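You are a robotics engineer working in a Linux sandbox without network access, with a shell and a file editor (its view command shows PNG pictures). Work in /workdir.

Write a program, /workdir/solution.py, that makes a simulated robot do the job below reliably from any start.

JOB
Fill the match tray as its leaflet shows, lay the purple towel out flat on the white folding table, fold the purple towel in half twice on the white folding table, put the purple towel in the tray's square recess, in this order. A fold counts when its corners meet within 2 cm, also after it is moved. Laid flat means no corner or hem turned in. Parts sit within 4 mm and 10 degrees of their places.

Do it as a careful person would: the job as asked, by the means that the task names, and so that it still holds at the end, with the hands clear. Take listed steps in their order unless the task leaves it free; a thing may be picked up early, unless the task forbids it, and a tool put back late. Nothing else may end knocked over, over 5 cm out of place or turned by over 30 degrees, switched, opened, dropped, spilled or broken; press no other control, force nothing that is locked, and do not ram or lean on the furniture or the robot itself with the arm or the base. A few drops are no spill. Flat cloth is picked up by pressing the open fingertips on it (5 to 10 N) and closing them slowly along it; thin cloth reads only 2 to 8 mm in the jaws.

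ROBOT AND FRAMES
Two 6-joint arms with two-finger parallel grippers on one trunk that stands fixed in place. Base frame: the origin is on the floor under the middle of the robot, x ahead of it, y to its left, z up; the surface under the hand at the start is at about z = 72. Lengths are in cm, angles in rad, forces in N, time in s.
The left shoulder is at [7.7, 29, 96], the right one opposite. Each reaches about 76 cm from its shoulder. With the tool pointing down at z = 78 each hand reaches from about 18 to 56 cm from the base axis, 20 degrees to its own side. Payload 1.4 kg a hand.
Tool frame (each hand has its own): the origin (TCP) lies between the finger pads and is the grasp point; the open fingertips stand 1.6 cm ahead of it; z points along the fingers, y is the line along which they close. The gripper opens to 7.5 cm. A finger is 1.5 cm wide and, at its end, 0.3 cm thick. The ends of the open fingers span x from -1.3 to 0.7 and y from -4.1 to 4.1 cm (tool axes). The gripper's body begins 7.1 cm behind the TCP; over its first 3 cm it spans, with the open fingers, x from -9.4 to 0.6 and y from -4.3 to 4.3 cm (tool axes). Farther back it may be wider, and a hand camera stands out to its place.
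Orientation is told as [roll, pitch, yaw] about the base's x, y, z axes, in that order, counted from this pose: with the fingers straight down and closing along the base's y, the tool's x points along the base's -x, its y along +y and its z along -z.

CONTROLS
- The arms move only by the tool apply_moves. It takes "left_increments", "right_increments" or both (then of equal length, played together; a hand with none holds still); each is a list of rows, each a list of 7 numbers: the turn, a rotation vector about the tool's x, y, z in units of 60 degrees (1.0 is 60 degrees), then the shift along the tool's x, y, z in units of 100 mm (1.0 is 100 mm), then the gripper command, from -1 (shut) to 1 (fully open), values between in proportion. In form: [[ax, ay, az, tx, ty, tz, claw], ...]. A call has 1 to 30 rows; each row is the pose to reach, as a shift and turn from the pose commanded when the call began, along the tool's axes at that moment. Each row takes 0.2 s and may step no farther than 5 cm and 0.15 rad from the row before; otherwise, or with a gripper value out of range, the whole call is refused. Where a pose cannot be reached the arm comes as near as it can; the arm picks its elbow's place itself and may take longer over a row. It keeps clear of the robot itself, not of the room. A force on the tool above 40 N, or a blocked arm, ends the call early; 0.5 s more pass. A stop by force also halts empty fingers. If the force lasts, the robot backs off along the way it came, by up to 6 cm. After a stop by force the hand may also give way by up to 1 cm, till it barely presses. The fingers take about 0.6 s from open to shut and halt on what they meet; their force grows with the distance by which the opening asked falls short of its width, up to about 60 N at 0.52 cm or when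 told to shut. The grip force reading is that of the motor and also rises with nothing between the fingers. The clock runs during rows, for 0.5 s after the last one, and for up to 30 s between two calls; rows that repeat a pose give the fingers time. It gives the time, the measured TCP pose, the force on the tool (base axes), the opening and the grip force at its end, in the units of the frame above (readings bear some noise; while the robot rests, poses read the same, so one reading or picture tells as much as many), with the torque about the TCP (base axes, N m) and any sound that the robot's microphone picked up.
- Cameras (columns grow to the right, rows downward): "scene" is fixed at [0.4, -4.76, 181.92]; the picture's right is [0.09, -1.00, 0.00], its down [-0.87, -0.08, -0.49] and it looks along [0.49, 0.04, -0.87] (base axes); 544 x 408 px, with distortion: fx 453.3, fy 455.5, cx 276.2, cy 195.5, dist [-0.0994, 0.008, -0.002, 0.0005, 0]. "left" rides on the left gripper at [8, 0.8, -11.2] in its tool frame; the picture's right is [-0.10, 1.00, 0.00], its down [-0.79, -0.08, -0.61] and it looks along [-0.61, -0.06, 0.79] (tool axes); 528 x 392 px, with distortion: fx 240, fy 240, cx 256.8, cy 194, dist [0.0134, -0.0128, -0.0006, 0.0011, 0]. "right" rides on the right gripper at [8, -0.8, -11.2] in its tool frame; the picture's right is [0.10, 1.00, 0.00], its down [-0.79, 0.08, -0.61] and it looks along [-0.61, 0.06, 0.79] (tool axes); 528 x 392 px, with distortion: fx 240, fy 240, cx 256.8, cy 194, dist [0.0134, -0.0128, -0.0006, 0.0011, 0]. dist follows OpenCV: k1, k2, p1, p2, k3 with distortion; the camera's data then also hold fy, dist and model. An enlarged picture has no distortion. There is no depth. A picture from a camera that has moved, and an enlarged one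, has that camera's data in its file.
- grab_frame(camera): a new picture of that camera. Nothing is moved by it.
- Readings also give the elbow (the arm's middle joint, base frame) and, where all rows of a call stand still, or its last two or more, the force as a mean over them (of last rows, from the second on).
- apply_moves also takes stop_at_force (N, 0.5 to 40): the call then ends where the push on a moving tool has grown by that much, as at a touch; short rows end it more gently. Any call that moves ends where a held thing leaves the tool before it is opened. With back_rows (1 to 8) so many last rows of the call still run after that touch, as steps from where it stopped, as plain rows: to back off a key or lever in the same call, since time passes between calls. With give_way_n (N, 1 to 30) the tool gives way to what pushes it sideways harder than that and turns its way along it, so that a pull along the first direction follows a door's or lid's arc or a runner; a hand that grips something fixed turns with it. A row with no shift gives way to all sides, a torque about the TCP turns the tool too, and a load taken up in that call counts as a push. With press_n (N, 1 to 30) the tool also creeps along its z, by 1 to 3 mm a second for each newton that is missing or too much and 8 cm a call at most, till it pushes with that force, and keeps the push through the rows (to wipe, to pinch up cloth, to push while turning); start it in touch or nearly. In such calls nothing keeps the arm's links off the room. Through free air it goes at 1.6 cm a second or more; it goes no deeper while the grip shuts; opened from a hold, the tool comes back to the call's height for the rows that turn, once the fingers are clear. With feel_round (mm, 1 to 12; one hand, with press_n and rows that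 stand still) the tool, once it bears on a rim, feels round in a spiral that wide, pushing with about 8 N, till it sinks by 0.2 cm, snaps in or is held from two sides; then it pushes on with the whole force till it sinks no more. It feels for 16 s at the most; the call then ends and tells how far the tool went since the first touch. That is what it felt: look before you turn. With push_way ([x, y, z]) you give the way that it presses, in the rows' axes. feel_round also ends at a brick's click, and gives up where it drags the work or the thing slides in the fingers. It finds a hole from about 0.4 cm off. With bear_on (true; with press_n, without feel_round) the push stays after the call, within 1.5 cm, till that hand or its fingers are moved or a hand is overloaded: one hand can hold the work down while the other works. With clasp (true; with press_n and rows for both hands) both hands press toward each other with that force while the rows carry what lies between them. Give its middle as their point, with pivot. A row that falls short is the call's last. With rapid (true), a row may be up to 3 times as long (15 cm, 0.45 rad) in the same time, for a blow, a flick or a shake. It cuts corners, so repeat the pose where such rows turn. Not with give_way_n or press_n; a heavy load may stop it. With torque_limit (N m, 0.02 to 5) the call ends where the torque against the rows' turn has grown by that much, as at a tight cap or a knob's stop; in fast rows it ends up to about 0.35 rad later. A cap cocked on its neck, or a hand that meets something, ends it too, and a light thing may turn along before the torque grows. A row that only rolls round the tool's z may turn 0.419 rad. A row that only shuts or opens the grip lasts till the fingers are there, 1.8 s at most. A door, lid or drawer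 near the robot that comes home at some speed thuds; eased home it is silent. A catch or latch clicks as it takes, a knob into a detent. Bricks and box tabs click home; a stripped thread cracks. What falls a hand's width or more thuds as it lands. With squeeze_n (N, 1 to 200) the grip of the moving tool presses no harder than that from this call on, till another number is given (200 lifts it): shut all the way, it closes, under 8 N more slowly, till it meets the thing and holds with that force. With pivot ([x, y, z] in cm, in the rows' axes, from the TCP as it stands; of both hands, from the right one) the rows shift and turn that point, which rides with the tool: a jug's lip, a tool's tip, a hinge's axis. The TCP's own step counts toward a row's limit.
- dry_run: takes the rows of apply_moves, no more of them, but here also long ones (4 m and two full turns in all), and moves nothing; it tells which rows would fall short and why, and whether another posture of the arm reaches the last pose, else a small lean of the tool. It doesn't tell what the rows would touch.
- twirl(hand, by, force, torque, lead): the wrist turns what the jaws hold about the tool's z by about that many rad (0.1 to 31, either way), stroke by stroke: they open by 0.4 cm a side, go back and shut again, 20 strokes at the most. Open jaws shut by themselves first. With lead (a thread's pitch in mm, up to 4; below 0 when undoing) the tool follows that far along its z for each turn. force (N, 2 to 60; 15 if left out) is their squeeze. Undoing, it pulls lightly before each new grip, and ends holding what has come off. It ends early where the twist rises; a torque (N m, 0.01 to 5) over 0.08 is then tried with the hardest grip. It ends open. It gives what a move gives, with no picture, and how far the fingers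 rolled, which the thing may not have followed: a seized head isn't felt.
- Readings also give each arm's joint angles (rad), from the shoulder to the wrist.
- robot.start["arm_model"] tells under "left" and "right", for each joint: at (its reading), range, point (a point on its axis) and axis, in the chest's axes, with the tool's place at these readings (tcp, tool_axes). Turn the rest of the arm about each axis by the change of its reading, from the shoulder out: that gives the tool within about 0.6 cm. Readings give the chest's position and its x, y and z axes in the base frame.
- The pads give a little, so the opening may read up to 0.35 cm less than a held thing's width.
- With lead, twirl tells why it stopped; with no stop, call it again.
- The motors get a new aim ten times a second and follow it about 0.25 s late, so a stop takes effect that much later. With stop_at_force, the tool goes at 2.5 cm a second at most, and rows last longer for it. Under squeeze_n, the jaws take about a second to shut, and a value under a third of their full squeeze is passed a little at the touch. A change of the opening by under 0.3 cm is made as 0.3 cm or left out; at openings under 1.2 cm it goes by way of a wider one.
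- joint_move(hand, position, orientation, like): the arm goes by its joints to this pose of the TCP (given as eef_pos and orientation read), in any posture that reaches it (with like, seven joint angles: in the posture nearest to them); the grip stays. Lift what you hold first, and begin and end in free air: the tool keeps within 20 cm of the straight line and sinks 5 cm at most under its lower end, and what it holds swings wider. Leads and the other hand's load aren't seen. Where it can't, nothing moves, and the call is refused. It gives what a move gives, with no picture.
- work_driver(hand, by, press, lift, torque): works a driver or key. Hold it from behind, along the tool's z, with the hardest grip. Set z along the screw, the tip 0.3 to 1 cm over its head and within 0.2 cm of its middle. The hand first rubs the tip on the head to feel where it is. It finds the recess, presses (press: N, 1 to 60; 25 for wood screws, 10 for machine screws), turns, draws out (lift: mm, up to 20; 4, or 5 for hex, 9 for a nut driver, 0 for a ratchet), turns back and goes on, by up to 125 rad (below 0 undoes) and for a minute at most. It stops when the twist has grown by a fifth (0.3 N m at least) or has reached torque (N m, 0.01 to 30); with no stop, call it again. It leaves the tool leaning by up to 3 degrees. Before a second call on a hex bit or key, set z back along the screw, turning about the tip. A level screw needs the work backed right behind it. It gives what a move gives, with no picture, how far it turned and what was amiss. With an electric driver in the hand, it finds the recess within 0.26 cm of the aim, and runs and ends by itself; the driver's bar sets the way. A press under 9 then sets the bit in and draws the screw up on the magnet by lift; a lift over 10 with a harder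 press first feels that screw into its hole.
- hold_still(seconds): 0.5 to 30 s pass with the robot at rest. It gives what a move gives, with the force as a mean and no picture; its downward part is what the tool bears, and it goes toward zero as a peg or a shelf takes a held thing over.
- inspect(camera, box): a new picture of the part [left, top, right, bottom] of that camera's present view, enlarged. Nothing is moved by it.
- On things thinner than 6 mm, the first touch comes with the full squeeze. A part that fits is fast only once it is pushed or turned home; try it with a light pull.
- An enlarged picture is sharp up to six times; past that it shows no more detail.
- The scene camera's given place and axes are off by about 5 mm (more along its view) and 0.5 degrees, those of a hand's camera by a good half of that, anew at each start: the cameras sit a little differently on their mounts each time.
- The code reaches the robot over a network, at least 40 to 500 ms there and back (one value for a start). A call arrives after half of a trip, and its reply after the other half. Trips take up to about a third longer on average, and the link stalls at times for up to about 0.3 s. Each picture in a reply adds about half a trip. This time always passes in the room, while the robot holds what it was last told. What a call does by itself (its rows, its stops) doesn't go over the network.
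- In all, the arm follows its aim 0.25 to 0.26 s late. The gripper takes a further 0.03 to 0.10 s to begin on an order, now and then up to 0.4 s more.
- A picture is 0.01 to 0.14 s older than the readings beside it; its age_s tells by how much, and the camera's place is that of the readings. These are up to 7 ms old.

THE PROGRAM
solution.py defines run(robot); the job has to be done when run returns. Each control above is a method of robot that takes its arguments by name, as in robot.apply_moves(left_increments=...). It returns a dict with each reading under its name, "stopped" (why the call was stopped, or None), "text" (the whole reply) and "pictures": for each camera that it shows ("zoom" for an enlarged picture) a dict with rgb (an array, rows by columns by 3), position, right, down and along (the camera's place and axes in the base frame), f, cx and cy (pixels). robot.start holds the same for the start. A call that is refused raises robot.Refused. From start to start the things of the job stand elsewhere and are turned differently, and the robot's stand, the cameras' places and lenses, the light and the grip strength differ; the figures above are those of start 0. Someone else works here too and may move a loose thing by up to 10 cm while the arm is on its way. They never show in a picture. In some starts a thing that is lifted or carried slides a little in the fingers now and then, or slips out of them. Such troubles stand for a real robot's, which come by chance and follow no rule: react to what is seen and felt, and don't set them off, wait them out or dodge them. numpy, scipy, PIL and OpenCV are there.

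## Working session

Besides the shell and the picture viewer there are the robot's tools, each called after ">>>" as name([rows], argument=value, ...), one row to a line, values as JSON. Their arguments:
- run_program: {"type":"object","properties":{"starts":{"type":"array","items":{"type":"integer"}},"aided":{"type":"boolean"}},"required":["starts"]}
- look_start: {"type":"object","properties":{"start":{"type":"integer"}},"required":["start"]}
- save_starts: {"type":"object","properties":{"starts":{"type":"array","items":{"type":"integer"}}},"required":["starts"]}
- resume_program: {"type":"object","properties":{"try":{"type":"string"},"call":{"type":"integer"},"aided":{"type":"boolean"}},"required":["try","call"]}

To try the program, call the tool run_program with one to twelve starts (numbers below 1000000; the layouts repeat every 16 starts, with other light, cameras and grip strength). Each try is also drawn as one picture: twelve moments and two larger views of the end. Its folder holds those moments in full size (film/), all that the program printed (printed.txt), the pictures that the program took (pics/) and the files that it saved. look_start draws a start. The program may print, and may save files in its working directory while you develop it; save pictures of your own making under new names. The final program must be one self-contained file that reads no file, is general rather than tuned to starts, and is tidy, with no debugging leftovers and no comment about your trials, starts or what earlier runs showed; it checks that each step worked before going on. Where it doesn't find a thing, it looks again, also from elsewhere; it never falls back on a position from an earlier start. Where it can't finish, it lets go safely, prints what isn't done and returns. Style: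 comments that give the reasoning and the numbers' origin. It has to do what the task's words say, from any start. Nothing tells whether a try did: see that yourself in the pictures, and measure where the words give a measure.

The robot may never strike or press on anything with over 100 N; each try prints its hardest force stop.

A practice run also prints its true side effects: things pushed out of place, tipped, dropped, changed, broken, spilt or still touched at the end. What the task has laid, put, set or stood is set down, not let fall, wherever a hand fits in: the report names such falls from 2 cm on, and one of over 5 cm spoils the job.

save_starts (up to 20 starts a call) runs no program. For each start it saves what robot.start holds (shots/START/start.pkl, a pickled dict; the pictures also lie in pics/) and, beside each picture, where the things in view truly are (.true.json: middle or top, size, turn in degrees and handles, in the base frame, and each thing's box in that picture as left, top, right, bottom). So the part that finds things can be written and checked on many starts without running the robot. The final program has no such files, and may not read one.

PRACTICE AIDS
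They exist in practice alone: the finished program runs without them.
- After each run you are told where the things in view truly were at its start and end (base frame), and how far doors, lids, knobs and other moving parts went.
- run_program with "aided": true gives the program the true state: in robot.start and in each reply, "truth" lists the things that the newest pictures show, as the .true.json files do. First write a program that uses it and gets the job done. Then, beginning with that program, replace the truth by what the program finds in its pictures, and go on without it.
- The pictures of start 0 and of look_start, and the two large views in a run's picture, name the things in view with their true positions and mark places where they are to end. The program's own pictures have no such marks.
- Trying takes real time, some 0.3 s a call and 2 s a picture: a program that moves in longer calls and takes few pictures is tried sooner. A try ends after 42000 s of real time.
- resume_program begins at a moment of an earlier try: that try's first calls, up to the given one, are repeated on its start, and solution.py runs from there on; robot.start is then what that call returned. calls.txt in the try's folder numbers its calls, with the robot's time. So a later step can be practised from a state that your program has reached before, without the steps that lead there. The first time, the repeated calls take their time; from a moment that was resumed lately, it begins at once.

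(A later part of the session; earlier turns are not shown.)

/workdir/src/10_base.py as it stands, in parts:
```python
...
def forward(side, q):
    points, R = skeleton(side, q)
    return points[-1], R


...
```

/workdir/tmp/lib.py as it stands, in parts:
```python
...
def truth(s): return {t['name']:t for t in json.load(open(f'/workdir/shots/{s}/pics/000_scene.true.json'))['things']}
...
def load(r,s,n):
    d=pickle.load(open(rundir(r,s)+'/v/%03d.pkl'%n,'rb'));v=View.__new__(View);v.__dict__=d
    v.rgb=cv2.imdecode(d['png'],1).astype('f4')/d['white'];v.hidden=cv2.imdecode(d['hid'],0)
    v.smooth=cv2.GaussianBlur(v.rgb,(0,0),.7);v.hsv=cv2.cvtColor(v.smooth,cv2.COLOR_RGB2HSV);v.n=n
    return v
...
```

```bash
cd /workdir; cat src/dev2.py tmp/e5.py tmp/lib.py tmp/sv.py; ls runs tmp
```

```text
# ---- development hooks (logging only)
import pickle as _pk, time as _tm, os as _os, sys as _sys, traceback as _tb
np.set_printoptions(precision=2, suppress=True, linewidth=190)
class D:
    t0=_tm.time(); n=0; truth={}; rig=None; time=0; tag=''; f=None
START=int(_os.getcwd().rsplit('start',1)[-1]) if 'start' in _os.getcwd() else -1
def log(*a):
    if D.f is None: D.f=open('dev.txt','a',buffering=1)
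    print('[%6.1f %4d p%d]'%(D.time,_tm.time()-D.t0,D.n),*[round(float(x),3) if isinstance(x,(float,np.floating)) else x for x in a],file=D.f)
class _Spy:
    def __init__(s,robot):
        s._r=robot; s.start=robot.start; s.Refused=robot.Refused; s._note(robot.start)
    def _note(s,r):
        D.time=r.get('time',D.time)
        for t in r.get('truth') or []: D.truth[t['name']]=t
        if r.get('stopped'): log('STOPPED',r['stopped'])
        D.last=r
        return r
    def __getattr__(s,k):
        f=getattr(s._r,k)
        return lambda **kw: s._note(f(**kw))
_init=Rig.__init__
def _i(self,robot):
    _init(self,_Spy(robot)); D.rig=self
Rig.__init__=_i
_look=Rig.look
def _l(self,arm=None,*a,**k):
    v=_look(self,arm,*a,**k)
    _os.makedirs('v',exist_ok=True)
    white=arm.white if arm else self.white
    d={k:x for k,x in v.__dict__.items() if k not in('rgb','hsv','smooth','hidden')}
    d.update(png=cv2.imencode('.png',np.round(v.rgb*white).astype('u1'))[1],hid=cv2.imencode('.png',v.hidden)[1],white=white,cam=arm.side if arm else 'scene',
             tag=D.tag or _sys._getframe(1).f_code.co_name,truth=dict(D.truth),time=D.time,
             arms={s:dict(read=x.read,offset=x.offset,eye=x.eye,eye_axes=x.eye_axes,gap=x.gap,opening=x.opening,force=x.force) for s,x in self.arms.items()})
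    _pk.dump(d,open('v/%03d.pkl'%D.n,'wb')); v.number=D.n; D.n+=1
    return v
Rig.look=_l
NAMES={'white ball':'white match ball','red ball':'red match ball','yellow ball':'yellow match ball','blue chalk':'blue match chalk','green chalk':'green match chalk','timer':'sand shot timer','pick':'capped tip pick','shaper':'round tip shaper'}
def spy(owner,name,fmt=None):
    f=owner[name] if isinstance(owner,dict) else getattr(owner,name)
    def g(*a,**k):
        try: r=f(*a,**k)
        except Exception as e:
            log(name,'RAISED',repr(e)); raise
        try: log(name,*(fmt(r,*a,**k) if fmt else [r]))
        except Exception as e: log(name,'fmt error',repr(e))
        return r
    if isinstance(owner,dict): owner[name]=g
    else: setattr(owner,name,g)
G=globals()
spy(Tray,'fit',lambda r,s,v,*a:['q',r[1],'dc',r[0].c-v.c,'dR',rotvec(r[0].R@v.R.T)/DEG])
spy(G,'fingertips',lambda r,rig,arm:[arm.side,r and (r[2]-r[0].project(r[1])).ravel()/r[0].scale(r[1][0])])
spy(G,'adjust',lambda r,rig,*a:['tray',r.centre,r.yaw/DEG,*[(a.offset/DEG,a.eye) for a in rig.arms.values()]])
def _terr(part,c):
    t=D.truth.get(NAMES[part.name]); return None if t is None or c is None else np.array(c)-t['centre']
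spy(G,'plan',lambda r,t,p:[p.name,'cost',r[0],r[1].side,'take yaw/tilt',heading(-r[2][:,0])/DEG,math.asin(r[2][2,0]*-1)/DEG,'seat' if r[4] is None else r[4],'put',heading(-r[3][:,0])/DEG,math.asin(r[3][2,0]*-1)/DEG])
spy(G,'close_look',lambda r,t,a,p:[r,p.centre,'vs truth',_terr(p,p.centre)])
spy(G,'take_part',lambda r,t,a,p,R:[r and r[0],'gap',a.gap])
spy(G,'aim',lambda r,t,a,p,h:[r and ('hold',r[0][0],'lean',np.cross(p.axes[:,2],UP)[:2]/DEG,'off',p.centre-r[1]),'true off',_trueoff(p),'F',a.force])
spy(G,'seat_part',lambda r,t,a,p,*k:[r])
spy(G,'check_seated',lambda r,t,a,p:[r,'true off',_trueoff(p),D.truth.get(NAMES[p.name],{}).get('tilt')])
spy(Table,'search',lambda r,t,w:[[(p.name,round(p.likeness,2),None if p.centre is None else round(norm(_terr(p,p.centre)[:2]),1) if _terr(p,p.centre) is not None else '?') for p in w]])
def _trueoff(p):
    T=D.truth.get('wooden match tray');t=D.truth.get(NAMES[p.name])
    return None if not(T and t) else np.array(t['centre'])-p.seat(Tray(*T['centre'][:2],(T['yaw']+90)*DEG))
_play=Rig.play
def _p(self,tracks,options):
    r=_play(self,tracks,options)
    if 'feel_round' in options: log('FEEL',D.last['text'][:400].replace('\n',' | '))
    return r
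Rig.play=_p
_pfit=Part.fit
def _pf(self,view,c,ax,*a):
    r=_pfit(self,view,c,ax,*a)
    if _sys._getframe(1).f_code.co_name!='pale_sightings': log('   pfit',self.name,'q',r[2],'d',r[0]-c)
    return r
Part.fit=_pf

def run(robot):
    rig=Rig(robot)
    try:
        tray=calibrate(rig)
        table=Table(rig,tray)
        fill_tray(table)
        rig.park(*rig.arms.values()); rig.look()
        print('ok')
    except Exception:
        log(_tb.format_exc()); print('error')
import glob,pickle,json,time,sys
for f in sorted(glob.glob('/workdir/src/[1-8]0_*.py')): exec(compile(open(f).read(),f,'exec'))
np.set_printoptions(precision=2,suppress=True,linewidth=190)
def truth(s): return {t['name']:t for t in json.load(open(f'/workdir/shots/{s}/pics/000_scene.true.json'))['things']}
class Fake:
    def __init__(s,start): s.start=start
def rig_of(s): return Rig(Fake(pickle.load(open(f'/workdir/shots/{s}/start.pkl','rb'))))
def u8(v): return np.clip(v.rgb[:,:,::-1]*220,0,255).astype('u1').copy()
def sheet(ims,n,w=None,out='/workdir/tmp/a.png'):
    w=w or min(544,1632//n);h=w*3//4
    ims=[cv2.resize(i,(w,h),interpolation=cv2.INTER_AREA) for i in ims]
    while len(ims)%n: ims.append(ims[0]*0)
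    cv2.imwrite(out,np.vstack([np.hstack(ims[i:i+n]) for i in range(0,len(ims),n)]))
NAMES={'white ball':'white match ball','red ball':'red match ball','yellow ball':'yellow match ball','blue chalk':'blue match chalk','green chalk':'green match chalk','timer':'sand shot timer','pick':'capped tip pick','shaper':'round tip shaper'}
def rundir(r,s): return '/workdir/runs/%03d_start%d'%(r,s)
def load(r,s,n):
    d=pickle.load(open(rundir(r,s)+'/v/%03d.pkl'%n,'rb'));v=View.__new__(View);v.__dict__=d
    v.rgb=cv2.imdecode(d['png'],1).astype('f4')/d['white'];v.hidden=cv2.imdecode(d['hid'],0)
    v.smooth=cv2.GaussianBlur(v.rgb,(0,0),.7);v.hsv=cv2.cvtColor(v.smooth,cv2.COLOR_RGB2HSV);v.n=n
    return v
def views(r,s): return (load(r,s,n) for n in range(len(glob.glob(rundir(r,s)+'/v/*.pkl'))))
def show(v,hid=False,label=None):
    im=u8(v)
    if hid: cv2.drawContours(im,cv2.findContours(v.hidden,cv2.RETR_LIST,cv2.CHAIN_APPROX_SIMPLE)[0],-1,(255,255,0),1)
    cv2.putText(im,label or f'{v.n} {v.tag}',(4,22),0,.8,(0,255,255),2);return im
def dots(im,px,col=(0,255,0),r=1):
    for p in np.reshape(px,(-1,2)):
        if np.isfinite(p).all() and abs(p).max()<5000: cv2.circle(im,(int(round(p[0])),int(round(p[1]))),r,col,-1)
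    return im
# sv.py RUN START "[idx]" ncols [h]
exec(open('/workdir/tmp/lib.py').read())
r,s=int(sys.argv[1]),int(sys.argv[2]);N=len(glob.glob(rundir(r,s)+'/v/*.pkl'))
sheet([show(load(r,s,i%N),len(sys.argv)>5) for i in eval(sys.argv[3]) if i<N],int(sys.argv[4]))
runs:
002_start1
003_start9
004_start0
004_start3
004_start9
005_start4
005_start9
006_start4
006_start5
007_start0
007_start12
007_start2
007_start3
007_start5
007_start7
008_start0
008_start3
008_start7
008_start9

tmp:
a.png
a3.py
b.png
col.py
e1.py
e2.py
e3.py
e4.py
e5.py
fits.pkl
k1.py
k2.py
lib.py
m0.png
m1.png
m2.png
m3.png
mont.py
sh.py
sheet.py
side.py
sv.py
t1.py
t2.py
t3.py
t4.py
t5.py
t6.py
t7.py
t8.py
tf.py
tf2.py
tip.py
```

```bash
cd /workdir; grep -v "fit q" runs/008_start9/dev.txt | cut -c1-200 | tail -n +1 | head -120
```

```text
[  17.2   46 p4] fingertips left None
[  19.9   53 p5] fingertips left None
[  22.9   61 p6] fingertips left None
[  26.7   70 p7] fingertips left None
[  48.9  128 p11] fingertips right None
[  50.9  134 p12] fingertips right None
[  54.5  143 p13] fingertips right None
[  57.2  150 p14] fingertips right None
[  65.3  175 p17] adjust tray [ 40.02 -30.29   0.  ] -0.516 (array([-0.02, -0.06,  0.62, -1.4 ,  0.46, -4.04]), array([  7.93,   0.92, -11.09])) (array([-0.3 , -0.11, -0.06, -0.9 ,  0.14, -3.65]), arr
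[  69.7  191 p19] search [('white ball', np.float64(0.7), 0.9), ('red ball', np.float64(0.65), 1.7), ('yellow ball', np.float64(0.97), 0.9), ('blue chalk', np.float64(0.91), 0.7), ('green chalk', np.f
[  69.7  192 p19] plan white ball cost 0.195 right take yaw/tilt 30.0 15.0 seat put 14.484 15.0
[  77.3  214 p21]    pfit white ball q 0.792 d [ 0.04  0.05 -0.06]
[  77.3  214 p21] close_look True [40.5  -3.26 75.97] vs truth [0.5  0.04 0.17]
[  84.6  233 p21] take_part [-0.32  0.    0.56] gap 6.06
[  89.4  252 p23]    pfit white ball q 0.424 d [ 0.03 -0.01 -0.09]
[  89.4  252 p23]    pfit white ball q 0.212 d [-0.05  0.11 -0.27]
[  89.4  252 p23] aim None true off [-0.5   0.    1.65] F [-1.9  0.7 -1.5]
[  89.4  252 p23] seat_part not seen
[  93.0  265 p25]    pfit white ball q 0.455 d [ 0.    0.01 -0.07]
[  93.0  265 p25]    pfit white ball q 0.273 d [-0.04  0.12 -0.33]
[  93.0  265 p25] aim None true off [-0.1   0.1   1.85] F [ 0.8  0.5 -1.3]
[  93.0  265 p25] seat_part not seen
[  96.8  278 p27]    pfit white ball q 0.389 d [-0.33  0.07  0.25]
[  96.8  278 p27]    pfit white ball q 0.219 d [ 0.02  0.11 -0.44]
[  96.8  278 p27] aim None true off [-0.2   0.    2.05] F [-0.6  0.  -1.3]
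[  96.8  278 p27] seat_part not seen
[ 105.3  307 p27] plan white ball cost 0.196 right take yaw/tilt 29.979 15.0 seat put 14.377 15.0
[ 106.5  315 p29]    pfit white ball q 0.708 d [ 0.02  0.04 -0.03]
[ 106.5  315 p29] close_look True [40.5  -3.19 76.07] vs truth [0.5  0.11 0.27]
[ 114.9  342 p29] take_part [-0.14 -0.    0.65] gap 6.06
[ 119.8  359 p31]    pfit white ball q 0.343 d [-0.49  0.01  0.6 ]
[ 119.8  359 p31]    pfit white ball q 0.235 d [ 0.09  0.08 -0.33]
[ 119.8  359 p31] aim None true off [-0.3   0.2   1.65] F [-0.1  0.2 -0.6]
[ 119.8  359 p31] seat_part not seen
[ 123.4  371 p33]    pfit white ball q 0.526 d [-0.6  -0.01  0.71]
[ 123.4  371 p33] aim ('hold', array([-0.74, -0.01,  1.36]), 'lean', array([ 0.36, -1.87]), 'off', array([0.45, 0.32, 1.13])) true off [-0.4   0.1   1.65] F [-0.2 -0.2 -0.8]
[ 128.1  383 p33] seat_part None
[ 128.1  385 p34]    pfit white ball q 0.688 d [ 0.06  0.03 -0.07]
[ 128.1  385 p34] check_seated True true off [ 0.    0.   -0.05] 47
[ 128.1  385 p34] plan red ball cost 0.872 right take yaw/tilt 14.67 -9.192 seat put 59.239 15.0
[ 132.2  398 p36]    pfit red ball q 0.458 d [-0.06 -0.08  0.62]
[ 132.2  398 p36] close_look True [24.48 -3.13 75.69] vs truth [ 0.48  0.27 -0.11]
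[ 138.1  413 p36] take_part [-0.33  0.    0.59] gap 6.06
[ 144.2  439 p38]    pfit red ball q 0.355 d [ 0.16 -0.04 -0.35]
[ 144.2  439 p38]    pfit red ball q 0.294 d [-0.18 -0.04  0.46]
[ 144.2  439 p38] aim None true off [-0.6  -0.2   1.95] F [-0.2  0.3 -1.5]
[ 144.2  439 p38] seat_part not seen
[ 147.9  453 p40]    pfit red ball q 0.324 d [-0.23 -0.06  0.51]
[ 147.9  453 p40]    pfit red ball q 0.353 d [-0.2  -0.08  0.45]
[ 147.9  453 p40] aim None true off [-0.5  -0.1   2.05] F [ 0.   0.4 -0.6]
[ 147.9  453 p40] seat_part not seen
[ 151.8  470 p42]    pfit red ball q 0.281 d [ 0.17 -0.04 -0.36]
[ 151.8  470 p42]    pfit red ball q 0.286 d [-0.2  -0.11  0.44]
[ 151.8  470 p42] aim None true off [-0.2  -0.3   2.15] F [ 0.3 -0.1 -1. ]
[ 151.8  470 p42] seat_part not seen
[ 161.2  498 p42] plan red ball cost 0.618 right take yaw/tilt 60.05 15.0 seat put -60.462 15.0
[ 166.3  513 p44]    pfit red ball q 0.458 d [-0.24 -0.37  0.63]
[ 166.3  513 p44] close_look True [24.39 -3.02 75.71] vs truth [ 0.39  0.38 -0.09]
[ 174.7  531 p44] take_part [-0.15 -0.    0.58] gap 6.06
[ 184.1  565 p46]    pfit red ball q 0.485 d [-0.12  0.04 -0.21]
[ 184.1  565 p46]    pfit red ball q 0.515 d [-0.06  0.01 -0.31]
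[ 184.1  565 p46] aim ('hold', array([-0.21,  0.01,  0.28]), 'lean', array([-8.14, -6.09]), 'off', array([-0.36,  0.06,  2.11])) true off [-0.4   0.1   2.25] F [ 0.4 -0.2 -0.9]
[ 189.5  580 p46] seat_part None
[ 189.5  582 p47]    pfit red ball q 0.667 d [ 0.03 -0.03 -0.12]
[ 189.5  582 p47] check_seated True true off [ 0.    0.   -0.05] 9
[ 189.5  582 p47] plan yellow ball cost 0.36 right take yaw/tilt 45.0 15.0 seat put -60.801 15.0
[ 196.1  603 p49]    pfit yellow ball q 0.771 d [-0.43 -0.4   0.99]
[ 196.1  603 p49] close_look True [32.45 -3.12 76.06] vs truth [0.45 0.28 0.26]
[ 204.3  622 p49] take_part [-0.09  0.    0.76] gap 6.06
[ 212.4  646 p51]    pfit yellow ball q 0.941 d [ 0.11  0.03 -0.05]
[ 212.4  646 p51] aim ('hold', array([0.01, 0.03, 0.71]), 'lean', array([-0.45, -0.99]), 'off', array([-0.39,  0.2 ,  1.93])) true off [-0.4   0.1   1.95] F [-1.5  0.9  0. ]
[ 217.5  659 p51] seat_part None
[ 217.5  660 p52]    pfit yellow ball q 0.875 d [ 0.02  0.02 -0.05]
[ 217.5  660 p52] check_seated True true off [ 0.    0.   -0.05] 4
[ 217.5  660 p52] plan blue chalk cost 0.654 right take yaw/tilt 92.162 8.0 seat put -0.915 8.0
[ 226.3  683 p54]    pfit blue chalk q 0.877 d [-0.   -0.12  0.2 ]
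[ 226.3  683 p54] close_look True [26.82 -9.96 73.55] vs truth [0.32 0.14 0.25]
[ 233.4  700 p54] take_part [0.03 0.   1.93] gap 2.31
[ 241.5  729 p56]    pfit blue chalk q 0.857 d [-0.12  0.11  0.27]
[ 241.5  729 p56] aim ('hold', array([-0.09,  0.11,  2.21]), 'lean', array([-0.47,  1.79]), 'off', array([ 0.33, -0.07,  3.35])) true off [ 0.2  -0.2   3.55] F [-1.7  0.4  0.6]
[ 243.4  737 p57]    pfit blue chalk q 0.914 d [-0.03  0.02  0.04]
[ 243.4  737 p57] aim ('hold', array([-0.13,  0.13,  2.25]), 'lean', array([-0.57,  0.47]), 'off', array([-0.04, -0.15,  2.09])) true off [-0.2  -0.3   2.35] F [-1.5  0.1 -0.6]
[ 245.0  743 p58]    pfit blue chalk q 0.919 d [ 0.03 -0.   -0.05]
[ 245.0  743 p58] aim ('hold', array([-0.09,  0.13,  2.2 ]), 'lean', array([-0.5 ,  0.59]), 'off', array([ 0.02, -0.21,  1.89])) true off [-0.1  -0.3   2.15] F [-2.3 -1.3 -0.2]
[ 246.7  751 p59]    pfit blue chalk q 0.919 d [-0.02  0.    0.03]
[ 246.7  752 p59] aim ('hold', array([-0.12,  0.13,  2.24]), 'lean', array([-0.29, -0.2 ]), 'off', array([ 0.09, -0.23,  1.91])) true off [ 0.   -0.3   2.15] F [-3.5 -0.6 -0.3]
[ 248.4  758 p60]    pfit blue chalk q 0.917 d [-0.01  0.    0.01]
[ 248.4  758 p60] aim ('hold', array([-0.12,  0.14,  2.25]), 'lean', array([-0.07, -0.18]), 'off', array([-0.03, -0.3 ,  1.48])) true off [-0.2  -0.4   1.75] F [ 3.6 -0.3 -0.3]
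[ 250.2  765 p61]    pfit blue chalk q 0.972 d [ 0.01 -0.   -0.01]
[ 250.2  765 p61] aim ('hold', array([-0.11,  0.13,  2.23]), 'lean', array([ 0.03, -0.02]), 'off', array([-0.08, -0.28,  1.79])) true off [-0.2  -0.4   2.05] F [ 3.5  0.1 -0.7]
[ 269.1  838 p61] FEEL time: 269.1 | left_eef_pos: [14.65, 54.1, 97.16] | left_orientation: [0.005, -0.173, 1.227] | left_ft_force: [-0.2, -0.6, -0.6] | left_mean force: [0.11, 0.11, 0.03] | left_wris
[ 269.1  838 p61] seat_part blocked
[ 273.5  857 p63]    pfit blue chalk q 0.714 d [0.02 0.06 0.08]
[ 273.5  857 p63] aim ('hold', array([0.04, 0.06, 2.02]), 'lean', array([-0.27,  0.84]), 'off', array([ 0.11, -0.2 ,  3.41])) true off [ 0.2  -0.2   3.45] F [ 0.6 -0.6  0.7]
[ 275.2  865 p64]    pfit blue chalk q 0.914 d [-0.17  0.06  0.22]
[ 275.2  865 p64] aim ('hold', array([-0.13,  0.12,  2.24]), 'lean', array([-0.63,  1.71]), 'off', array([ 0.35, -0.13,  1.98])) true off [ 0.2  -0.2   2.25] F [-1.6 -0.2  1.1]
[ 276.9  872 p65]    pfit blue chalk q 0.889 d [-0.    0.01 -0.  ]
[ 276.9  872 p65] aim ('hold', array([-0.13,  0.13,  2.24]), 'lean', array([-0.23,  0.18]), 'off', array([ 0.03, -0.24,  1.69])) true off [-0.1  -0.4   1.95] F [-0.2  0.   0. ]
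[ 278.5  878 p66]    pfit blue chalk q 0.889 d [ 0.01  0.   -0.01]
[ 278.5  878 p66] aim ('hold', array([-0.12,  0.13,  2.23]), 'lean', array([-0.15, -0.2 ]), 'off', array([-0.07, -0.22,  1.6 ])) true off [-0.2  -0.3   1.85] F [-0.7 -0.8  0. ]
[ 280.1  886 p67]    pfit blue chalk q 0.889 d [ 0.   -0.01 -0.01]
[ 280.1  886 p67] aim ('hold', array([-0.12,  0.13,  2.23]), 'lean', array([-0.5 , -0.39]), 'off', array([-0.14, -0.21,  1.73])) true off [-0.3  -0.3   1.95] F [-2.1 -0.3 -0.5]
[ 281.7  893 p68]    pfit blue chalk q 0.825 d [ 0.    0.01 -0.01]
[ 281.7  893 p68] aim ('hold', array([-0.11,  0.14,  2.22]), 'lean', array([-0.3 ,  0.14]), 'off', array([ 0.04, -0.23,  1.72])) true off [-0.1  -0.3   1.95] F [-4.4  0.1  0.3]
[ 300.7  985 p68] FEEL time: 300.7 | left_eef_pos: [14.64, 54.09, 97.17] | left_orientation: [0.005, -0.173, 1.227] | left_ft_force: [1.1, -0.6, -0.8] | left_mean force: [0.05, 0.07, -0.05] | left_wri
[ 300.7  985 p68] seat_part blocked
[ 305.0 1007 p70]    pfit blue chalk q 0.686 d [ 0.1   0.05 -0.02]
[ 305.0 1007 p70] aim ('hold', array([0.12, 0.05, 1.91]), 'lean', array([-0.02, -0.52]), 'off', array([-0.17, -0.05,  3.1 ])) true off [ 0.   -0.1   3.05] F [-1.3 -0.7  1.1]
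[ 306.6 1014 p71]    pfit blue chalk q 0.657 d [-0.01  0.    0.01]
[ 306.6 1014 p71] aim ('hold', array([0.12, 0.05, 1.92]), 'lean', array([-0.62, -0.25]), 'off', array([-0.  ,  0.01,  2.06])) true off [0.2  0.   2.05] F [ 0.  -0.2 -0.1]
[ 325.8 1107 p71] FEEL time: 325.8 | left_eef_pos: [14.64, 54.1, 97.19] | left_orientation: [0.005, -0.173, 1.229] | left_ft_force: [0.3, 0.1, -0.4] | left_mean force: [-0.05, 0.09, 0.01] | left_wrist
[ 325.8 1107 p71] seat_part blocked
[ 338.2 1146 p71] plan blue chalk cost 0.657 right take yaw/tilt 92.392 8.0 seat put -0.404 8.0
[ 339.7 1153 p73]    pfit blue chalk q 0.892 d [-0.02 -0.12  0.18]
[ 339.7 1153 p73] close_look True [26.8  -9.99 73.53] vs truth [0.3  0.11 0.23]
[ 346.7 1169 p73] take_part [0.04 0.   1.9 ] gap 2.31
[ 354.6 1194 p75]    pfit blue chalk q 0.722 d [0.04 0.06 0.17]
[ 354.6 1194 p75] aim ('hold', array([0.08, 0.06, 2.07]), 'lean', array([-0.09,  0.23]), 'off', array([0.11, 0.14, 3.08])) true off [0.2  0.1  3.15] F [-0.9  0.7 -1. ]
[ 356.3 1200 p76]    pfit blue chalk q 0.917 d [-0.16  0.06  0.2 ]
[ 356.3 1200 p76] aim ('hold', array([-0.08,  0.12,  2.27]), 'lean', array([-0.36,  0.86]), 'off', array([0.18, 0.06, 1.86])) true off [ 0.1  -0.1   2.15] F [-0.1  0.7  0.1]
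```

```bash
cd /workdir; grep -v "fit q" runs/008_start9/dev.txt | cut -c1-170 | tail -n +121 | grep -v FEEL | head -70; tail -8 runs/008_start9/dev.txt | cut -c1-200; grep FEEL runs/008_start9/dev.txt | head -1; ls runs/008_start9; head -c 1500 runs/008_start9/calls.txt
```

```text
[ 357.9 1206 p77]    pfit blue chalk q 0.895 d [-0.01  0.01  0.02]
[ 357.9 1206 p77] aim ('hold', array([-0.08,  0.13,  2.29]), 'lean', array([-0.14,  0.1 ]), 'off', array([-0.09,  0.01,  1.7 ])) true off [-0.2  -0.1   1.95] F [-2.   0.3
[ 359.5 1211 p78]    pfit blue chalk q 0.944 d [ 0.02 -0.   -0.03]
[ 359.5 1211 p78] aim ('hold', array([-0.07,  0.13,  2.26]), 'lean', array([-0.32,  0.46]), 'off', array([-0.11,  0.  ,  1.73])) true off [-0.2  -0.1   1.95] F [-1.1 -0.1
[ 361.1 1217 p79]    pfit blue chalk q 0.892 d [-0.01  0.    0.02]
[ 361.1 1217 p79] aim ('hold', array([-0.08,  0.13,  2.28]), 'lean', array([-0.16, -0.31]), 'off', array([-0.04,  0.04,  1.78])) true off [-0.1  -0.1   2.05] F [-1.1  0. 
[ 380.1 1296 p79] seat_part blocked
[ 384.3 1317 p81]    pfit blue chalk q 0.667 d [0.14 0.05 0.04]
[ 384.3 1317 p81] aim ('hold', array([0.18, 0.05, 1.94]), 'lean', array([-0.16, -0.28]), 'off', array([-0.14, -0.12,  3.26])) true off [ 0.1  -0.2   3.25] F [ 0.7  0.  -0
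[ 386.1 1324 p82]    pfit blue chalk q 0.667 d [-0.02  0.01  0.03]
[ 386.1 1324 p82] aim ('hold', array([0.16, 0.06, 1.97]), 'lean', array([ 0.06, -0.61]), 'off', array([-0.02, -0.13,  2.1 ])) true off [ 0.2  -0.2   2.05] F [-0.3  0.3  0
[ 387.7 1330 p83]    pfit blue chalk q 0.667 d [ 0.01  0.   -0.01]
[ 387.7 1330 p83] aim ('hold', array([0.17, 0.06, 1.96]), 'lean', array([-0.12, -0.18]), 'off', array([-0.09, -0.16,  1.67])) true off [ 0.1  -0.2   1.65] F [ 2.4 -0.7 -1
[ 389.3 1337 p84]    pfit blue chalk q 0.694 d [-0.01  0.    0.01]
[ 389.3 1337 p84] aim ('hold', array([0.16, 0.06, 1.97]), 'lean', array([0.12, 0.02]), 'off', array([ 0.18, -0.11,  2.04])) true off [ 0.3  -0.2   2.05] F [ 1.3 -0.3 -0.4
[ 390.9 1344 p85]    pfit blue chalk q 0.667 d [-0.    0.    0.01]
[ 390.9 1344 p85] aim ('hold', array([0.16, 0.06, 1.98]), 'lean', array([-0.07,  0.24]), 'off', array([ 0.27, -0.1 ,  2.01])) true off [ 0.4  -0.2   2.05] F [-0.3  0.4 -0
[ 392.6 1350 p86]    pfit blue chalk q 0.667 d [ 0.   -0.01 -0.01]
[ 392.6 1350 p86] aim ('hold', array([0.16, 0.06, 1.97]), 'lean', array([-0.21,  0.76]), 'off', array([ 0.32, -0.06,  1.96])) true off [ 0.5  -0.1   1.95] F [ 2.9  0.3 -0
[ 411.9 1430 p86] seat_part blocked
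[ 416.2 1458 p88]    pfit blue chalk q 0.694 d [0.14 0.05 0.04]
[ 416.2 1458 p88] aim ('hold', array([0.18, 0.05, 1.94]), 'lean', array([0.02, 0.03]), 'off', array([-0.14, -0.07,  3.19])) true off [ 0.1  -0.1   3.15] F [-1.9  0.5  0.4
[ 417.9 1469 p89]    pfit blue chalk q 0.611 d [-0.02  0.    0.03]
[ 417.9 1469 p89] aim ('hold', array([0.16, 0.05, 1.97]), 'lean', array([ 0.05, -0.53]), 'off', array([ 0.02, -0.1 ,  1.84])) true off [ 0.2  -0.1   1.85] F [-2.7 -0.3 -0
[ 419.5 1481 p90]    pfit blue chalk q 0.75 d [ 0.15 -0.04 -0.2 ]
[ 419.5 1481 p90] aim ('hold', array([0.31, 0.01, 1.77]), 'lean', array([ 0.36, -1.38]), 'off', array([-0.27, -0.14,  1.66])) true off [ 0.1  -0.1   1.45] F [ 0.9 -0.5 -0
[ 421.1 1491 p91]    pfit blue chalk q 0.667 d [-0.01  0.    0.02]
[ 421.1 1491 p91] aim ('hold', array([0.31, 0.01, 1.78]), 'lean', array([ 0.27, -0.45]), 'off', array([-0.04, -0.08,  1.74])) true off [ 0.3  -0.1   1.55] F [ 2.1  0.2 -0
[ 440.1 1608 p91] seat_part blocked
[ 452.1 1681 p91] plan blue chalk cost 0.658 right take yaw/tilt 92.627 8.0 seat put -0.385 8.0
[ 453.7 1692 p93]    pfit blue chalk q 0.877 d [-0.02 -0.13  0.2 ]
[ 453.7 1692 p93] close_look True [ 26.74 -10.04  73.55] vs truth [0.34 0.06 0.25]
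[ 460.6 1720 p93] take_part [ 0.02 -0.    1.9 ] gap 2.31
[ 468.5 1763 p95]    pfit blue chalk q 0.829 d [-0.11  0.12  0.28]
[ 468.5 1763 p95] aim ('hold', array([-0.09,  0.12,  2.18]), 'lean', array([-0.51,  1.78]), 'off', array([0.25, 0.05, 3.01])) true off [ 0.1  -0.1   3.25] F [1.2 0.  0.1]
[ 470.2 1774 p96]    pfit blue chalk q 0.861 d [-0.03  0.02  0.04]
[ 470.2 1774 p96] aim ('hold', array([-0.12,  0.13,  2.22]), 'lean', array([-0.53,  0.04]), 'off', array([-0.15, -0.11,  1.69])) true off [-0.3  -0.2   1.95] F [-0.2 -0.3
[ 471.9 1782 p97]    pfit blue chalk q 0.861 d [-0.    0.    0.01]
[ 471.9 1782 p97] aim ('hold', array([-0.12,  0.13,  2.22]), 'lean', array([ 0.06, -0.23]), 'off', array([-0.01, -0.21,  1.6 ])) true off [-0.2  -0.3   1.85] F [-3.7 -0.7
[ 473.6 1791 p98]    pfit blue chalk q 0.944 d [ 0.02 -0.01 -0.03]
[ 473.6 1791 p98] aim ('hold', array([-0.11,  0.13,  2.2 ]), 'lean', array([-0.04,  0.3 ]), 'off', array([-0.11, -0.19,  1.51])) true off [-0.3  -0.3   1.75] F [ 1.7  0.2
[ 475.2 1799 p99]    pfit blue chalk q 0.861 d [-0.01  0.01  0.01]
[ 475.2 1799 p99] aim ('hold', array([-0.12,  0.13,  2.21]), 'lean', array([-0.15,  0.03]), 'off', array([ 0.07, -0.16,  1.8 ])) true off [-0.1  -0.3   2.05] F [-1.9  0.4
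[ 476.8 1809 p100]    pfit blue chalk q 0.944 d [ 0.  0. -0.]
[ 476.8 1809 p100] aim ('hold', array([-0.11,  0.14,  2.21]), 'lean', array([0.1 , 0.27]), 'off', array([ 0.06, -0.22,  1.79])) true off [-0.1  -0.3   2.05] F [ 0.1  0.  
[ 495.8 1901 p100] seat_part blocked
[ 500.1 1925 p102]    pfit blue chalk q 0.857 d [-0.12  0.11  0.28]
[ 500.1 1925 p102] aim ('hold', array([-0.1 ,  0.11,  2.18]), 'lean', array([0.01, 1.81]), 'off', array([ 0.2 , -0.21,  2.85])) true off [-0.   -0.3   3.05] F [1.3 0.  0.
[ 501.8 1933 p103]    pfit blue chalk q 0.943 d [-0.03  0.02  0.05]
[ 501.8 1933 p103] aim ('hold', array([-0.13,  0.13,  2.23]), 'lean', array([-0.07,  0.03]), 'off', array([ 0.04, -0.21,  1.73])) true off [-0.1  -0.3   2.05] F [-4.1 -0.
[ 503.4 1942 p104]    pfit blue chalk q 0.971 d [ 0.03 -0.   -0.05]
[ 503.4 1942 p104] aim ('hold', array([-0.1 ,  0.12,  2.18]), 'lean', array([-0.18,  0.28]), 'off', array([-0.03, -0.2 ,  1.64])) true off [-0.2  -0.3   1.85] F [-0.9  0.
[ 505.0 1949 p105]    pfit blue chalk q 0.886 d [-0.02  0.    0.03]
[ 505.0 1949 p105] aim ('hold', array([-0.12,  0.13,  2.21]), 'lean', array([-0.06, -0.69]), 'off', array([-0.02, -0.18,  1.51])) true off [-0.2  -0.3   1.75] F [-1.4 -0.
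[ 506.6 1957 p106]    pfit blue chalk q 0.914 d [-0.01  0.01  0.01]
[ 506.6 1957 p106] aim ('hold', array([-0.13,  0.14,  2.22]), 'lean', array([ 0.03, -0.38]), 'off', array([ 0.07, -0.18,  1.36])) true off [-0.1  -0.3   1.65] F [2. 1. 0.
[ 508.2 1964 p107]    pfit blue chalk q 0.886 d [ 0.01 -0.   -0.01]
[ 508.2 1964 p107] aim ('hold', array([-0.12,  0.13,  2.21]), 'lean', array([-0.11,  0.06]), 'off', array([ 0.06, -0.17,  1.55])) true off [-0.1  -0.3   1.85] F [ 1.6  0.
[ 527.2 2052 p107] seat_part blocked
[ 531.5 2074 p109]    pfit blue chalk q 0.914 d [-0.12  0.12  0.28]
[ 531.5 2074 p109] aim ('hold', array([-0.1 ,  0.12,  2.18]), 'lean', array([-0.18,  1.63]), 'off', array([0.21, 0.02, 2.99])) true off [ 0.1  -0.1   3.25] F [ 1.4 -0.4  
[ 533.4 2084 p110]    pfit blue chalk q 0.943 d [-0.01  0.01  0.01]
[ 533.4 2084 p110] aim ('hold', array([-0.11,  0.12,  2.2 ]), 'lean', array([-0.26, -0.1 ]), 'off', array([-0.06, -0.03,  1.87])) true off [-0.2  -0.2   2.15] F [-3.2 -0.
[ 535.0 2092 p111]    pfit blue chalk q 0.914 d [-0.01  0.01  0.02]
[ 535.0 2092 p111] aim ('hold', array([-0.13,  0.13,  2.22]), 'lean', array([-0.16, -0.  ]), 'off', array([0.09, 0.01, 1.74])) true off [-0.1  -0.1   2.05] F [-2.1 -0.5 -
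[ 536.6 2100 p112]    pfit blue chalk q 0.971 d [ 0.01  0.   -0.01]
[ 536.6 2100 p112] aim ('hold', array([-0.12,  0.13,  2.2 ]), 'lean', array([-0.05,  0.21]), 'off', array([ 0.05, -0.01,  1.57])) true off [-0.1  -0.2   1.85] F [ 1.5  0.
[ 541.1 2115 p112] seat_part None
[ 541.1 2117 p113]    pfit blue chalk q 0.554 d [-0.18 -0.07  0.17]
[ 541.1 2117 p113] check_seated True true off [-0.1  -0.1  -0.05] 0
[ 739.1 2963 p165] Traceback (most recent call last):
  File "solution.py", line 1560, in run
    fill_tray(table)
    ~~~~~~~~~^^^^^^^
  File "solution.py", line 1474, in fill_tray
    raise Trouble(f'the {part.name} is not in its place')
<run_path>.Trouble: the green chalk is not in its place

[ 269.1  838 p61] FEEL time: 269.1 | left_eef_pos: [14.65, 54.1, 97.16] | left_orientation: [0.005, -0.173, 1.227] | left_ft_force: [-0.2, -0.6, -0.6] | left_mean force: [0.11, 0.11, 0.03] | left_wrist_torque: [0.01, -0.04, -0.02] | left_finger_gap: 7.49 | left_gripper_force: 0.0 | left_joint angles: [-1.223, -0.054, 0.0, 1.894, 1.127, 1.576, 0.003] | left_elbow: [6.19, 30.6, 122.4] | right_eef_pos: [53.49, -21.79, 77.04] | right_orientation
calls.txt
dev.txt
film
film.png
pics
printed.txt
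solution.py
v
1 0.3 s grab_frame
2 5.5 s apply_moves
3 5.8 s grab_frame
4 6.9 s inspect
5 10.5 s apply_moves
6 11.4 s joint_move
7 14.8 s apply_moves
8 17.2 s apply_moves
9 17.4 s inspect
10 19.9 s apply_moves
11 20.2 s inspect
12 22.9 s apply_moves
13 23.2 s inspect
14 26.7 s apply_moves
15 26.9 s inspect
16 30.1 s apply_moves
17 30.3 s inspect
18 32.8 s apply_moves
19 33.1 s inspect
20 35.4 s apply_moves
21 35.6 s inspect
22 39.5 s apply_moves
23 43.1 s apply_moves
24 44.1 s apply_moves
25 45.0 s joint_move
26 48.9 s apply_moves
27 49.2 s inspect
28 50.9 s apply_moves
29 51.1 s inspect
30 54.5 s apply_moves
31 54.7 s inspect
32 57.2 s apply_moves
33 57.5 s inspect
34 59.2 s apply_moves
35 59.5 s inspect
36 61.8 s apply_moves
37 62.0 s grab_frame
38 65.3 s apply_moves
39 65.6 s inspect
40 69.7 s apply_moves
41 70.0 s grab_frame
42 70.4 s inspect
43 74.9 s apply_moves
44 77.3 s apply_moves
45 77.5 s grab_frame
46 78.2 s inspect
47 80.3 s apply_moves
48 81.4 s apply_moves
49 83.2 s apply_moves
50 84.6 s apply_moves
51 87.5 s apply_moves
52 87.8 s grab_frame
53 89.4 s apply_moves
54 89.6 s inspect
55 91.2 s apply_moves
56 91.5 s grab_frame
57 93.0 s apply_moves
58 93.2 s inspect
59 94.8 s apply_moves
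60 95.1 s grab_frame
61 96.8 s apply_moves
62 97.0 s inspect
63 100.8 s apply_moves
64 102.4 s apply_moves
65 103.5 s apply_moves
66 105.3 s apply_moves
67 106.5 s apply_moves
68 106.8 s grab_frame
69 107.3 s inspect
70 109.5 s apply_moves
71 110.6 s apply_moves
72 111.8 s apply_moves
73 113.5 s
```

```bash
cd /workdir; cat > tmp/q.py <<'E'
exec(open('/workdir/tmp/lib.py').read())
prev=None
for n in list(range(55,61))+list(range(62,68))+list(range(101,107)):
    v=load(8,9,n);a=v.arms['right'];p,R=forward('right',a['read']+a['offset'])
    print(n,v.tag,np.round(a['read']*1000,1),p,a['force'],v.truth['blue match chalk']['centre'], v.truth['wooden match tray']['centre'])
print(v.truth['blue match chalk'])
E
python3 tmp/q.py; python3 tmp/sv.py 8 9 "[3,10,52,53,55,58,69,70,112,113,114,115]" 4 h
```

```text
55 aim [ 162.4 1040.4 1000.2  975.9  -22.7  233.6] [ 53.83 -22.01  79.32] [-1.7  0.4  0.6] [53.5, -21.6, 77.3] [39.5, -29.9, 72.9]
56 aim [ 164.  1077.1  977.5  991.9  -23.8  224. ] [ 53.48 -22.05  78.17] [-1.5  0.1 -0.6] [53.1, -21.7, 76.1] [39.5, -29.9, 72.9]
57 aim [ 166.6 1101.7  940.2 1017.5  -30.7  231.8] [ 53.54 -22.    77.92] [-2.3 -1.3 -0.2] [53.2, -21.7, 75.9] [39.5, -29.9, 72.9]
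58 aim [ 167.3 1114.6  913.5 1039.2  -33.4  237.6] [ 53.58 -21.98  77.97] [-3.5 -0.6 -0.3] [53.3, -21.7, 75.9] [39.5, -29.9, 72.9]
59 aim [ 167.4 1105.9  941.7 1013.6  -37.4  241.7] [ 53.53 -22.02  77.68] [ 3.6 -0.3 -0.3] [53.1, -21.8, 75.5] [39.5, -29.9, 72.9]
60 aim [ 168.5 1103.1  936.8 1022.9  -39.3  244.8] [ 53.5  -21.99  77.94] [ 3.5  0.1 -0.7] [53.1, -21.8, 75.8] [39.5, -29.9, 72.9]
62 aim [ 166.  1044.9  995.8  981.4  -25.2  239.2] [ 53.73 -21.87  79.22] [ 0.6 -0.6  0.7] [53.5, -21.6, 77.2] [39.5, -29.9, 72.9]
63 aim [ 166.7 1074.1  987.4  967.1  -21.6  214.3] [ 53.81 -21.87  78.04] [-1.6 -0.2  1.1] [53.5, -21.6, 76.0] [39.5, -29.9, 72.9]
64 aim [ 167.4 1099.7  949.6 1007.7  -29.5  223.6] [ 53.52 -21.97  77.78] [-0.2  0.   0. ] [53.2, -21.8, 75.7] [39.5, -29.9, 72.9]
65 aim [ 167.6 1107.1  940.  1017.6  -31.2  228. ] [ 53.44 -21.98  77.68] [-0.7 -0.8  0. ] [53.1, -21.7, 75.6] [39.5, -29.9, 72.9]
66 aim [ 167.1 1105.7  937.6 1024.2  -30.1  234.4] [ 53.38 -21.97  77.81] [-2.1 -0.3 -0.5] [53.0, -21.7, 75.7] [39.5, -29.9, 72.9]
67 aim [ 168.8 1114.8  919.6 1032.2  -38.1  241.1] [ 53.57 -21.96  77.81] [-4.4  0.1  0.3] [53.2, -21.7, 75.7] [39.5, -29.9, 72.9]
101 aim [ 166.5 1054.7  992.6  978.7  -28.2  237.9] [ 53.73 -21.9   78.84] [1.3 0.  0.5] [53.4, -21.7, 76.8] [39.6, -29.9, 72.9]
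102 aim [ 167.  1107.2  936.9 1015.9  -28.5  231.2] [ 53.57 -21.94  77.74] [-4.1 -0.6  0. ] [53.3, -21.7, 75.8] [39.6, -29.9, 72.9]
103 aim [ 167.3 1115.4  925.3 1023.7  -29.6  231.6] [ 53.58 -21.94  77.64] [-0.9  0.4 -0.5] [53.2, -21.7, 75.6] [39.6, -29.9, 72.9]
104 aim [ 167.1 1127.1  906.1 1038.6  -30.9  232.5] [ 53.58 -21.97  77.56] [-1.4 -0.2 -0.1] [53.2, -21.7, 75.5] [39.6, -29.9, 72.9]
105 aim [ 167.4 1125.6  910.3 1029.3  -33.7  234.7] [ 53.71 -21.97  77.51] [2. 1. 0.] [53.3, -21.7, 75.4] [39.6, -29.9, 72.9]
106 aim [ 167.5 1111.   931.6 1015.4  -32.8  239.7] [ 53.68 -21.93  77.68] [ 1.6  0.6 -1.3] [53.3, -21.7, 75.6] [39.6, -29.9, 72.9]
{'name': 'blue match chalk', 'centre': [53.3, -21.7, 75.6], 'size': [2.4, 2.4, 2.7], 'yaw': 179.0, 'tilt': 1, 'foot_top_z': [74.2, 77.0]}
```

View /workdir/tmp/a.png

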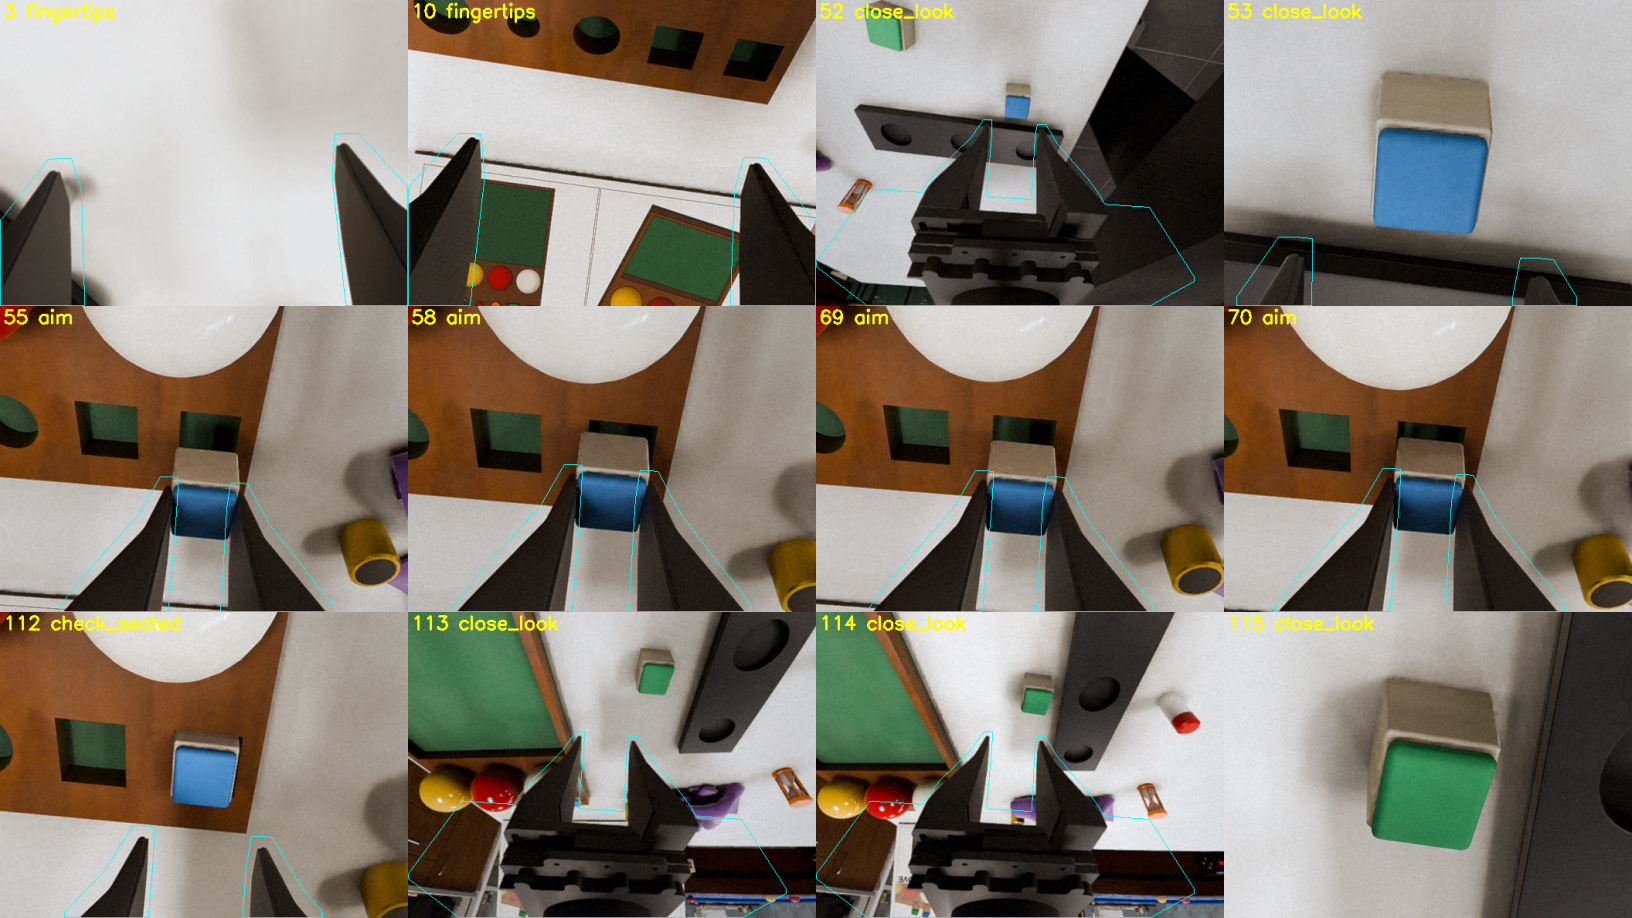

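```bash
cd /workdir; cat tmp/sheet.py; cat runs/005_start4/printed.txt | head -40 | cut -c1-220; ls runs/005_start4 runs/005_start9; python3 - <<'E'
import json
for s in (0,4,5):
    for t in json.load(open(f'/workdir/shots/{s}/pics/000_scene.true.json'))['things']:
        if 'towel' in t['name'] or 'table' in t['name']: print(s,t)
E
```

```text
import sys,cv2,numpy as np,pickle
L=pickle.load(open(sys.argv[1]+'/log.pkl','rb'))
idx=eval(sys.argv[2]) if len(sys.argv)>2 else range(len(L))
n=int(sys.argv[3]) if len(sys.argv)>3 else 3
w=min(544,1632//n);h=w*3//4
ims=[]
for i in idx:
    im=cv2.resize(L[i]['pic']['rgb'][:,:,::-1],(w,h),interpolation=cv2.INTER_AREA);cv2.putText(im,f"{i} {L[i]['tag']}",(4,16),0,.55,(0,255,255),2);ims.append(im)
while len(ims)%n: ims.append(ims[0]*0)
cv2.imwrite('/workdir/tmp/a.png',np.vstack([np.hstack(ims[i:i+n]) for i in range(0,len(ims),n)]))
 t=9.9 real=49 left p=[63.27, 7.36, 74.4] o=[0.0, -0.613, -0.375] F=[2.0, -1.0, 0.7] gap=4.9 gf=0.0
down t=12.1 real=68 left p=[63.88, 7.26, 73.47] o=[0.0, -0.64, -0.377] F=[-5.2, 2.0, 4.7] gap=4.9 gf=0.0
shut t=16.7 real=127 left p=[64.25, 6.92, 73.48] o=[0.002, -0.654, -0.381] F=[-1.9, 0.6, 3.0] gap=0.39 gf=53.1
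up t=19.7 real=169 left p=[59.29, 10.43, 86.27] o=[0.012, -0.529, -0.388] F=[0.8, -0.4, -1.4] gap=0.37 gf=53.0
up t=24.4 real=232 left p=[48.01, 21.82, 112.36] o=[-0.011, -0.784, -0.019] F=[2.0, -0.7, 1.1] gap=0.36 gf=53.7
{'name': 'purple towel', 'centre': [49.3, 21.5, 95.3], 'corners': [[42.2, 27.5, 90.9], [43.5, 18.1, 86.9], [52.8, 19.0, 89.4], [55.8, 26.2, 87.1]], 'top_z': 112.3, 'own_corners': [[42.2, 27.5, 90.9], [50.4, 21.7, 78.1], 
 t=32.0 real=340 left p=[26.06, 21.63, 76.03] o=[-0.004, -0.019, 0.009] F=[-0.5, 0.4, -0.1] gap=0.36 gf=52.7
{'name': 'purple towel', 'centre': [39.4, 20.6, 73.1], 'corners': [[48.3, 29.6, 72.7], [24.1, 21.5, 75.8], [30.1, 13.9, 73.2], [49.3, 14.3, 73.4]], 'top_z': 75.9, 'own_corners': [[36.0, 23.3, 72.3], [46.7, 22.1, 72.3], [
{'name': 'purple towel', 'centre': [39.4, 20.5, 73.0], 'corners': [[48.2, 29.6, 72.7], [22.8, 20.3, 73.4], [29.6, 13.5, 73.3], [49.3, 14.3, 73.4]], 'top_z': 75.3, 'own_corners': [[35.9, 23.3, 72.3], [46.7, 22.1, 72.3], [
 t=36.4 real=395 left p=[24.58, 34.95, 97.31] o=[0.002, 0.023, 0.012] F=[-0.4, -1.0, -0.2] gap=3.76 gf=0.0
runs/005_start4:
calls.txt
film
film.png
log.pkl
pics
printed.txt
solution.py

runs/005_start9:
calls.txt
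film
film.png
log.pkl
pics
printed.txt
solution.py
0 {'name': 'purple towel', 'centre': [57.7, -1.8, 74.1], 'corners': [[62.6, 9.3, 72.8], [52.2, 5.2, 72.7], [53.9, -12.5, 73.5], [66.8, -3.2, 73.8]], 'top_z': 77.3, 'own_corners': [[52.9, -2.4, 72.4], [56.5, -10.9, 72.5], [62.8, -9.4, 72.3], [62.6, 9.3, 72.8]], 'lies_open': 0.36, 'box': [250, 173, 328, 225]}
0 {'name': 'white folding table', 'top': [54.0, 30.0, 72.0], 'size': [147.0, 70.0], 'yaw': -90.0}
4 {'name': 'purple towel', 'centre': [58.7, -4.6, 73.8], 'corners': [[63.9, 9.1, 72.7], [49.8, -0.8, 73.5], [56.4, -15.0, 73.5], [68.2, -1.4, 72.3]], 'top_z': 77.0, 'own_corners': [[51.8, -5.5, 72.4], [57.3, -12.7, 72.4], [62.6, -12.3, 72.3], [63.9, 9.1, 72.7]], 'lies_open': 0.41, 'box': [253, 160, 333, 215]}
4 {'name': 'white folding table', 'top': [54.0, 30.0, 72.0], 'size': [147.0, 70.0], 'yaw': -90.0}
5 {'name': 'purple towel', 'centre': [53.7, -7.1, 73.9], 'corners': [[57.6, 4.3, 72.8], [47.2, -0.1, 73.1], [50.8, -18.2, 73.5], [62.5, -8.3, 72.8]], 'top_z': 77.1, 'own_corners': [[48.2, -7.6, 72.4], [53.3, -16.6, 72.5], [58.4, -14.7, 72.3], [57.6, 4.3, 72.8]], 'lies_open': 0.36, 'box': [290, 176, 349, 226]}
5 {'name': 'white folding table', 'top': [49.0, 25.0, 72.0], 'size': [147.0, 70.0], 'yaw': -90.0}
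```

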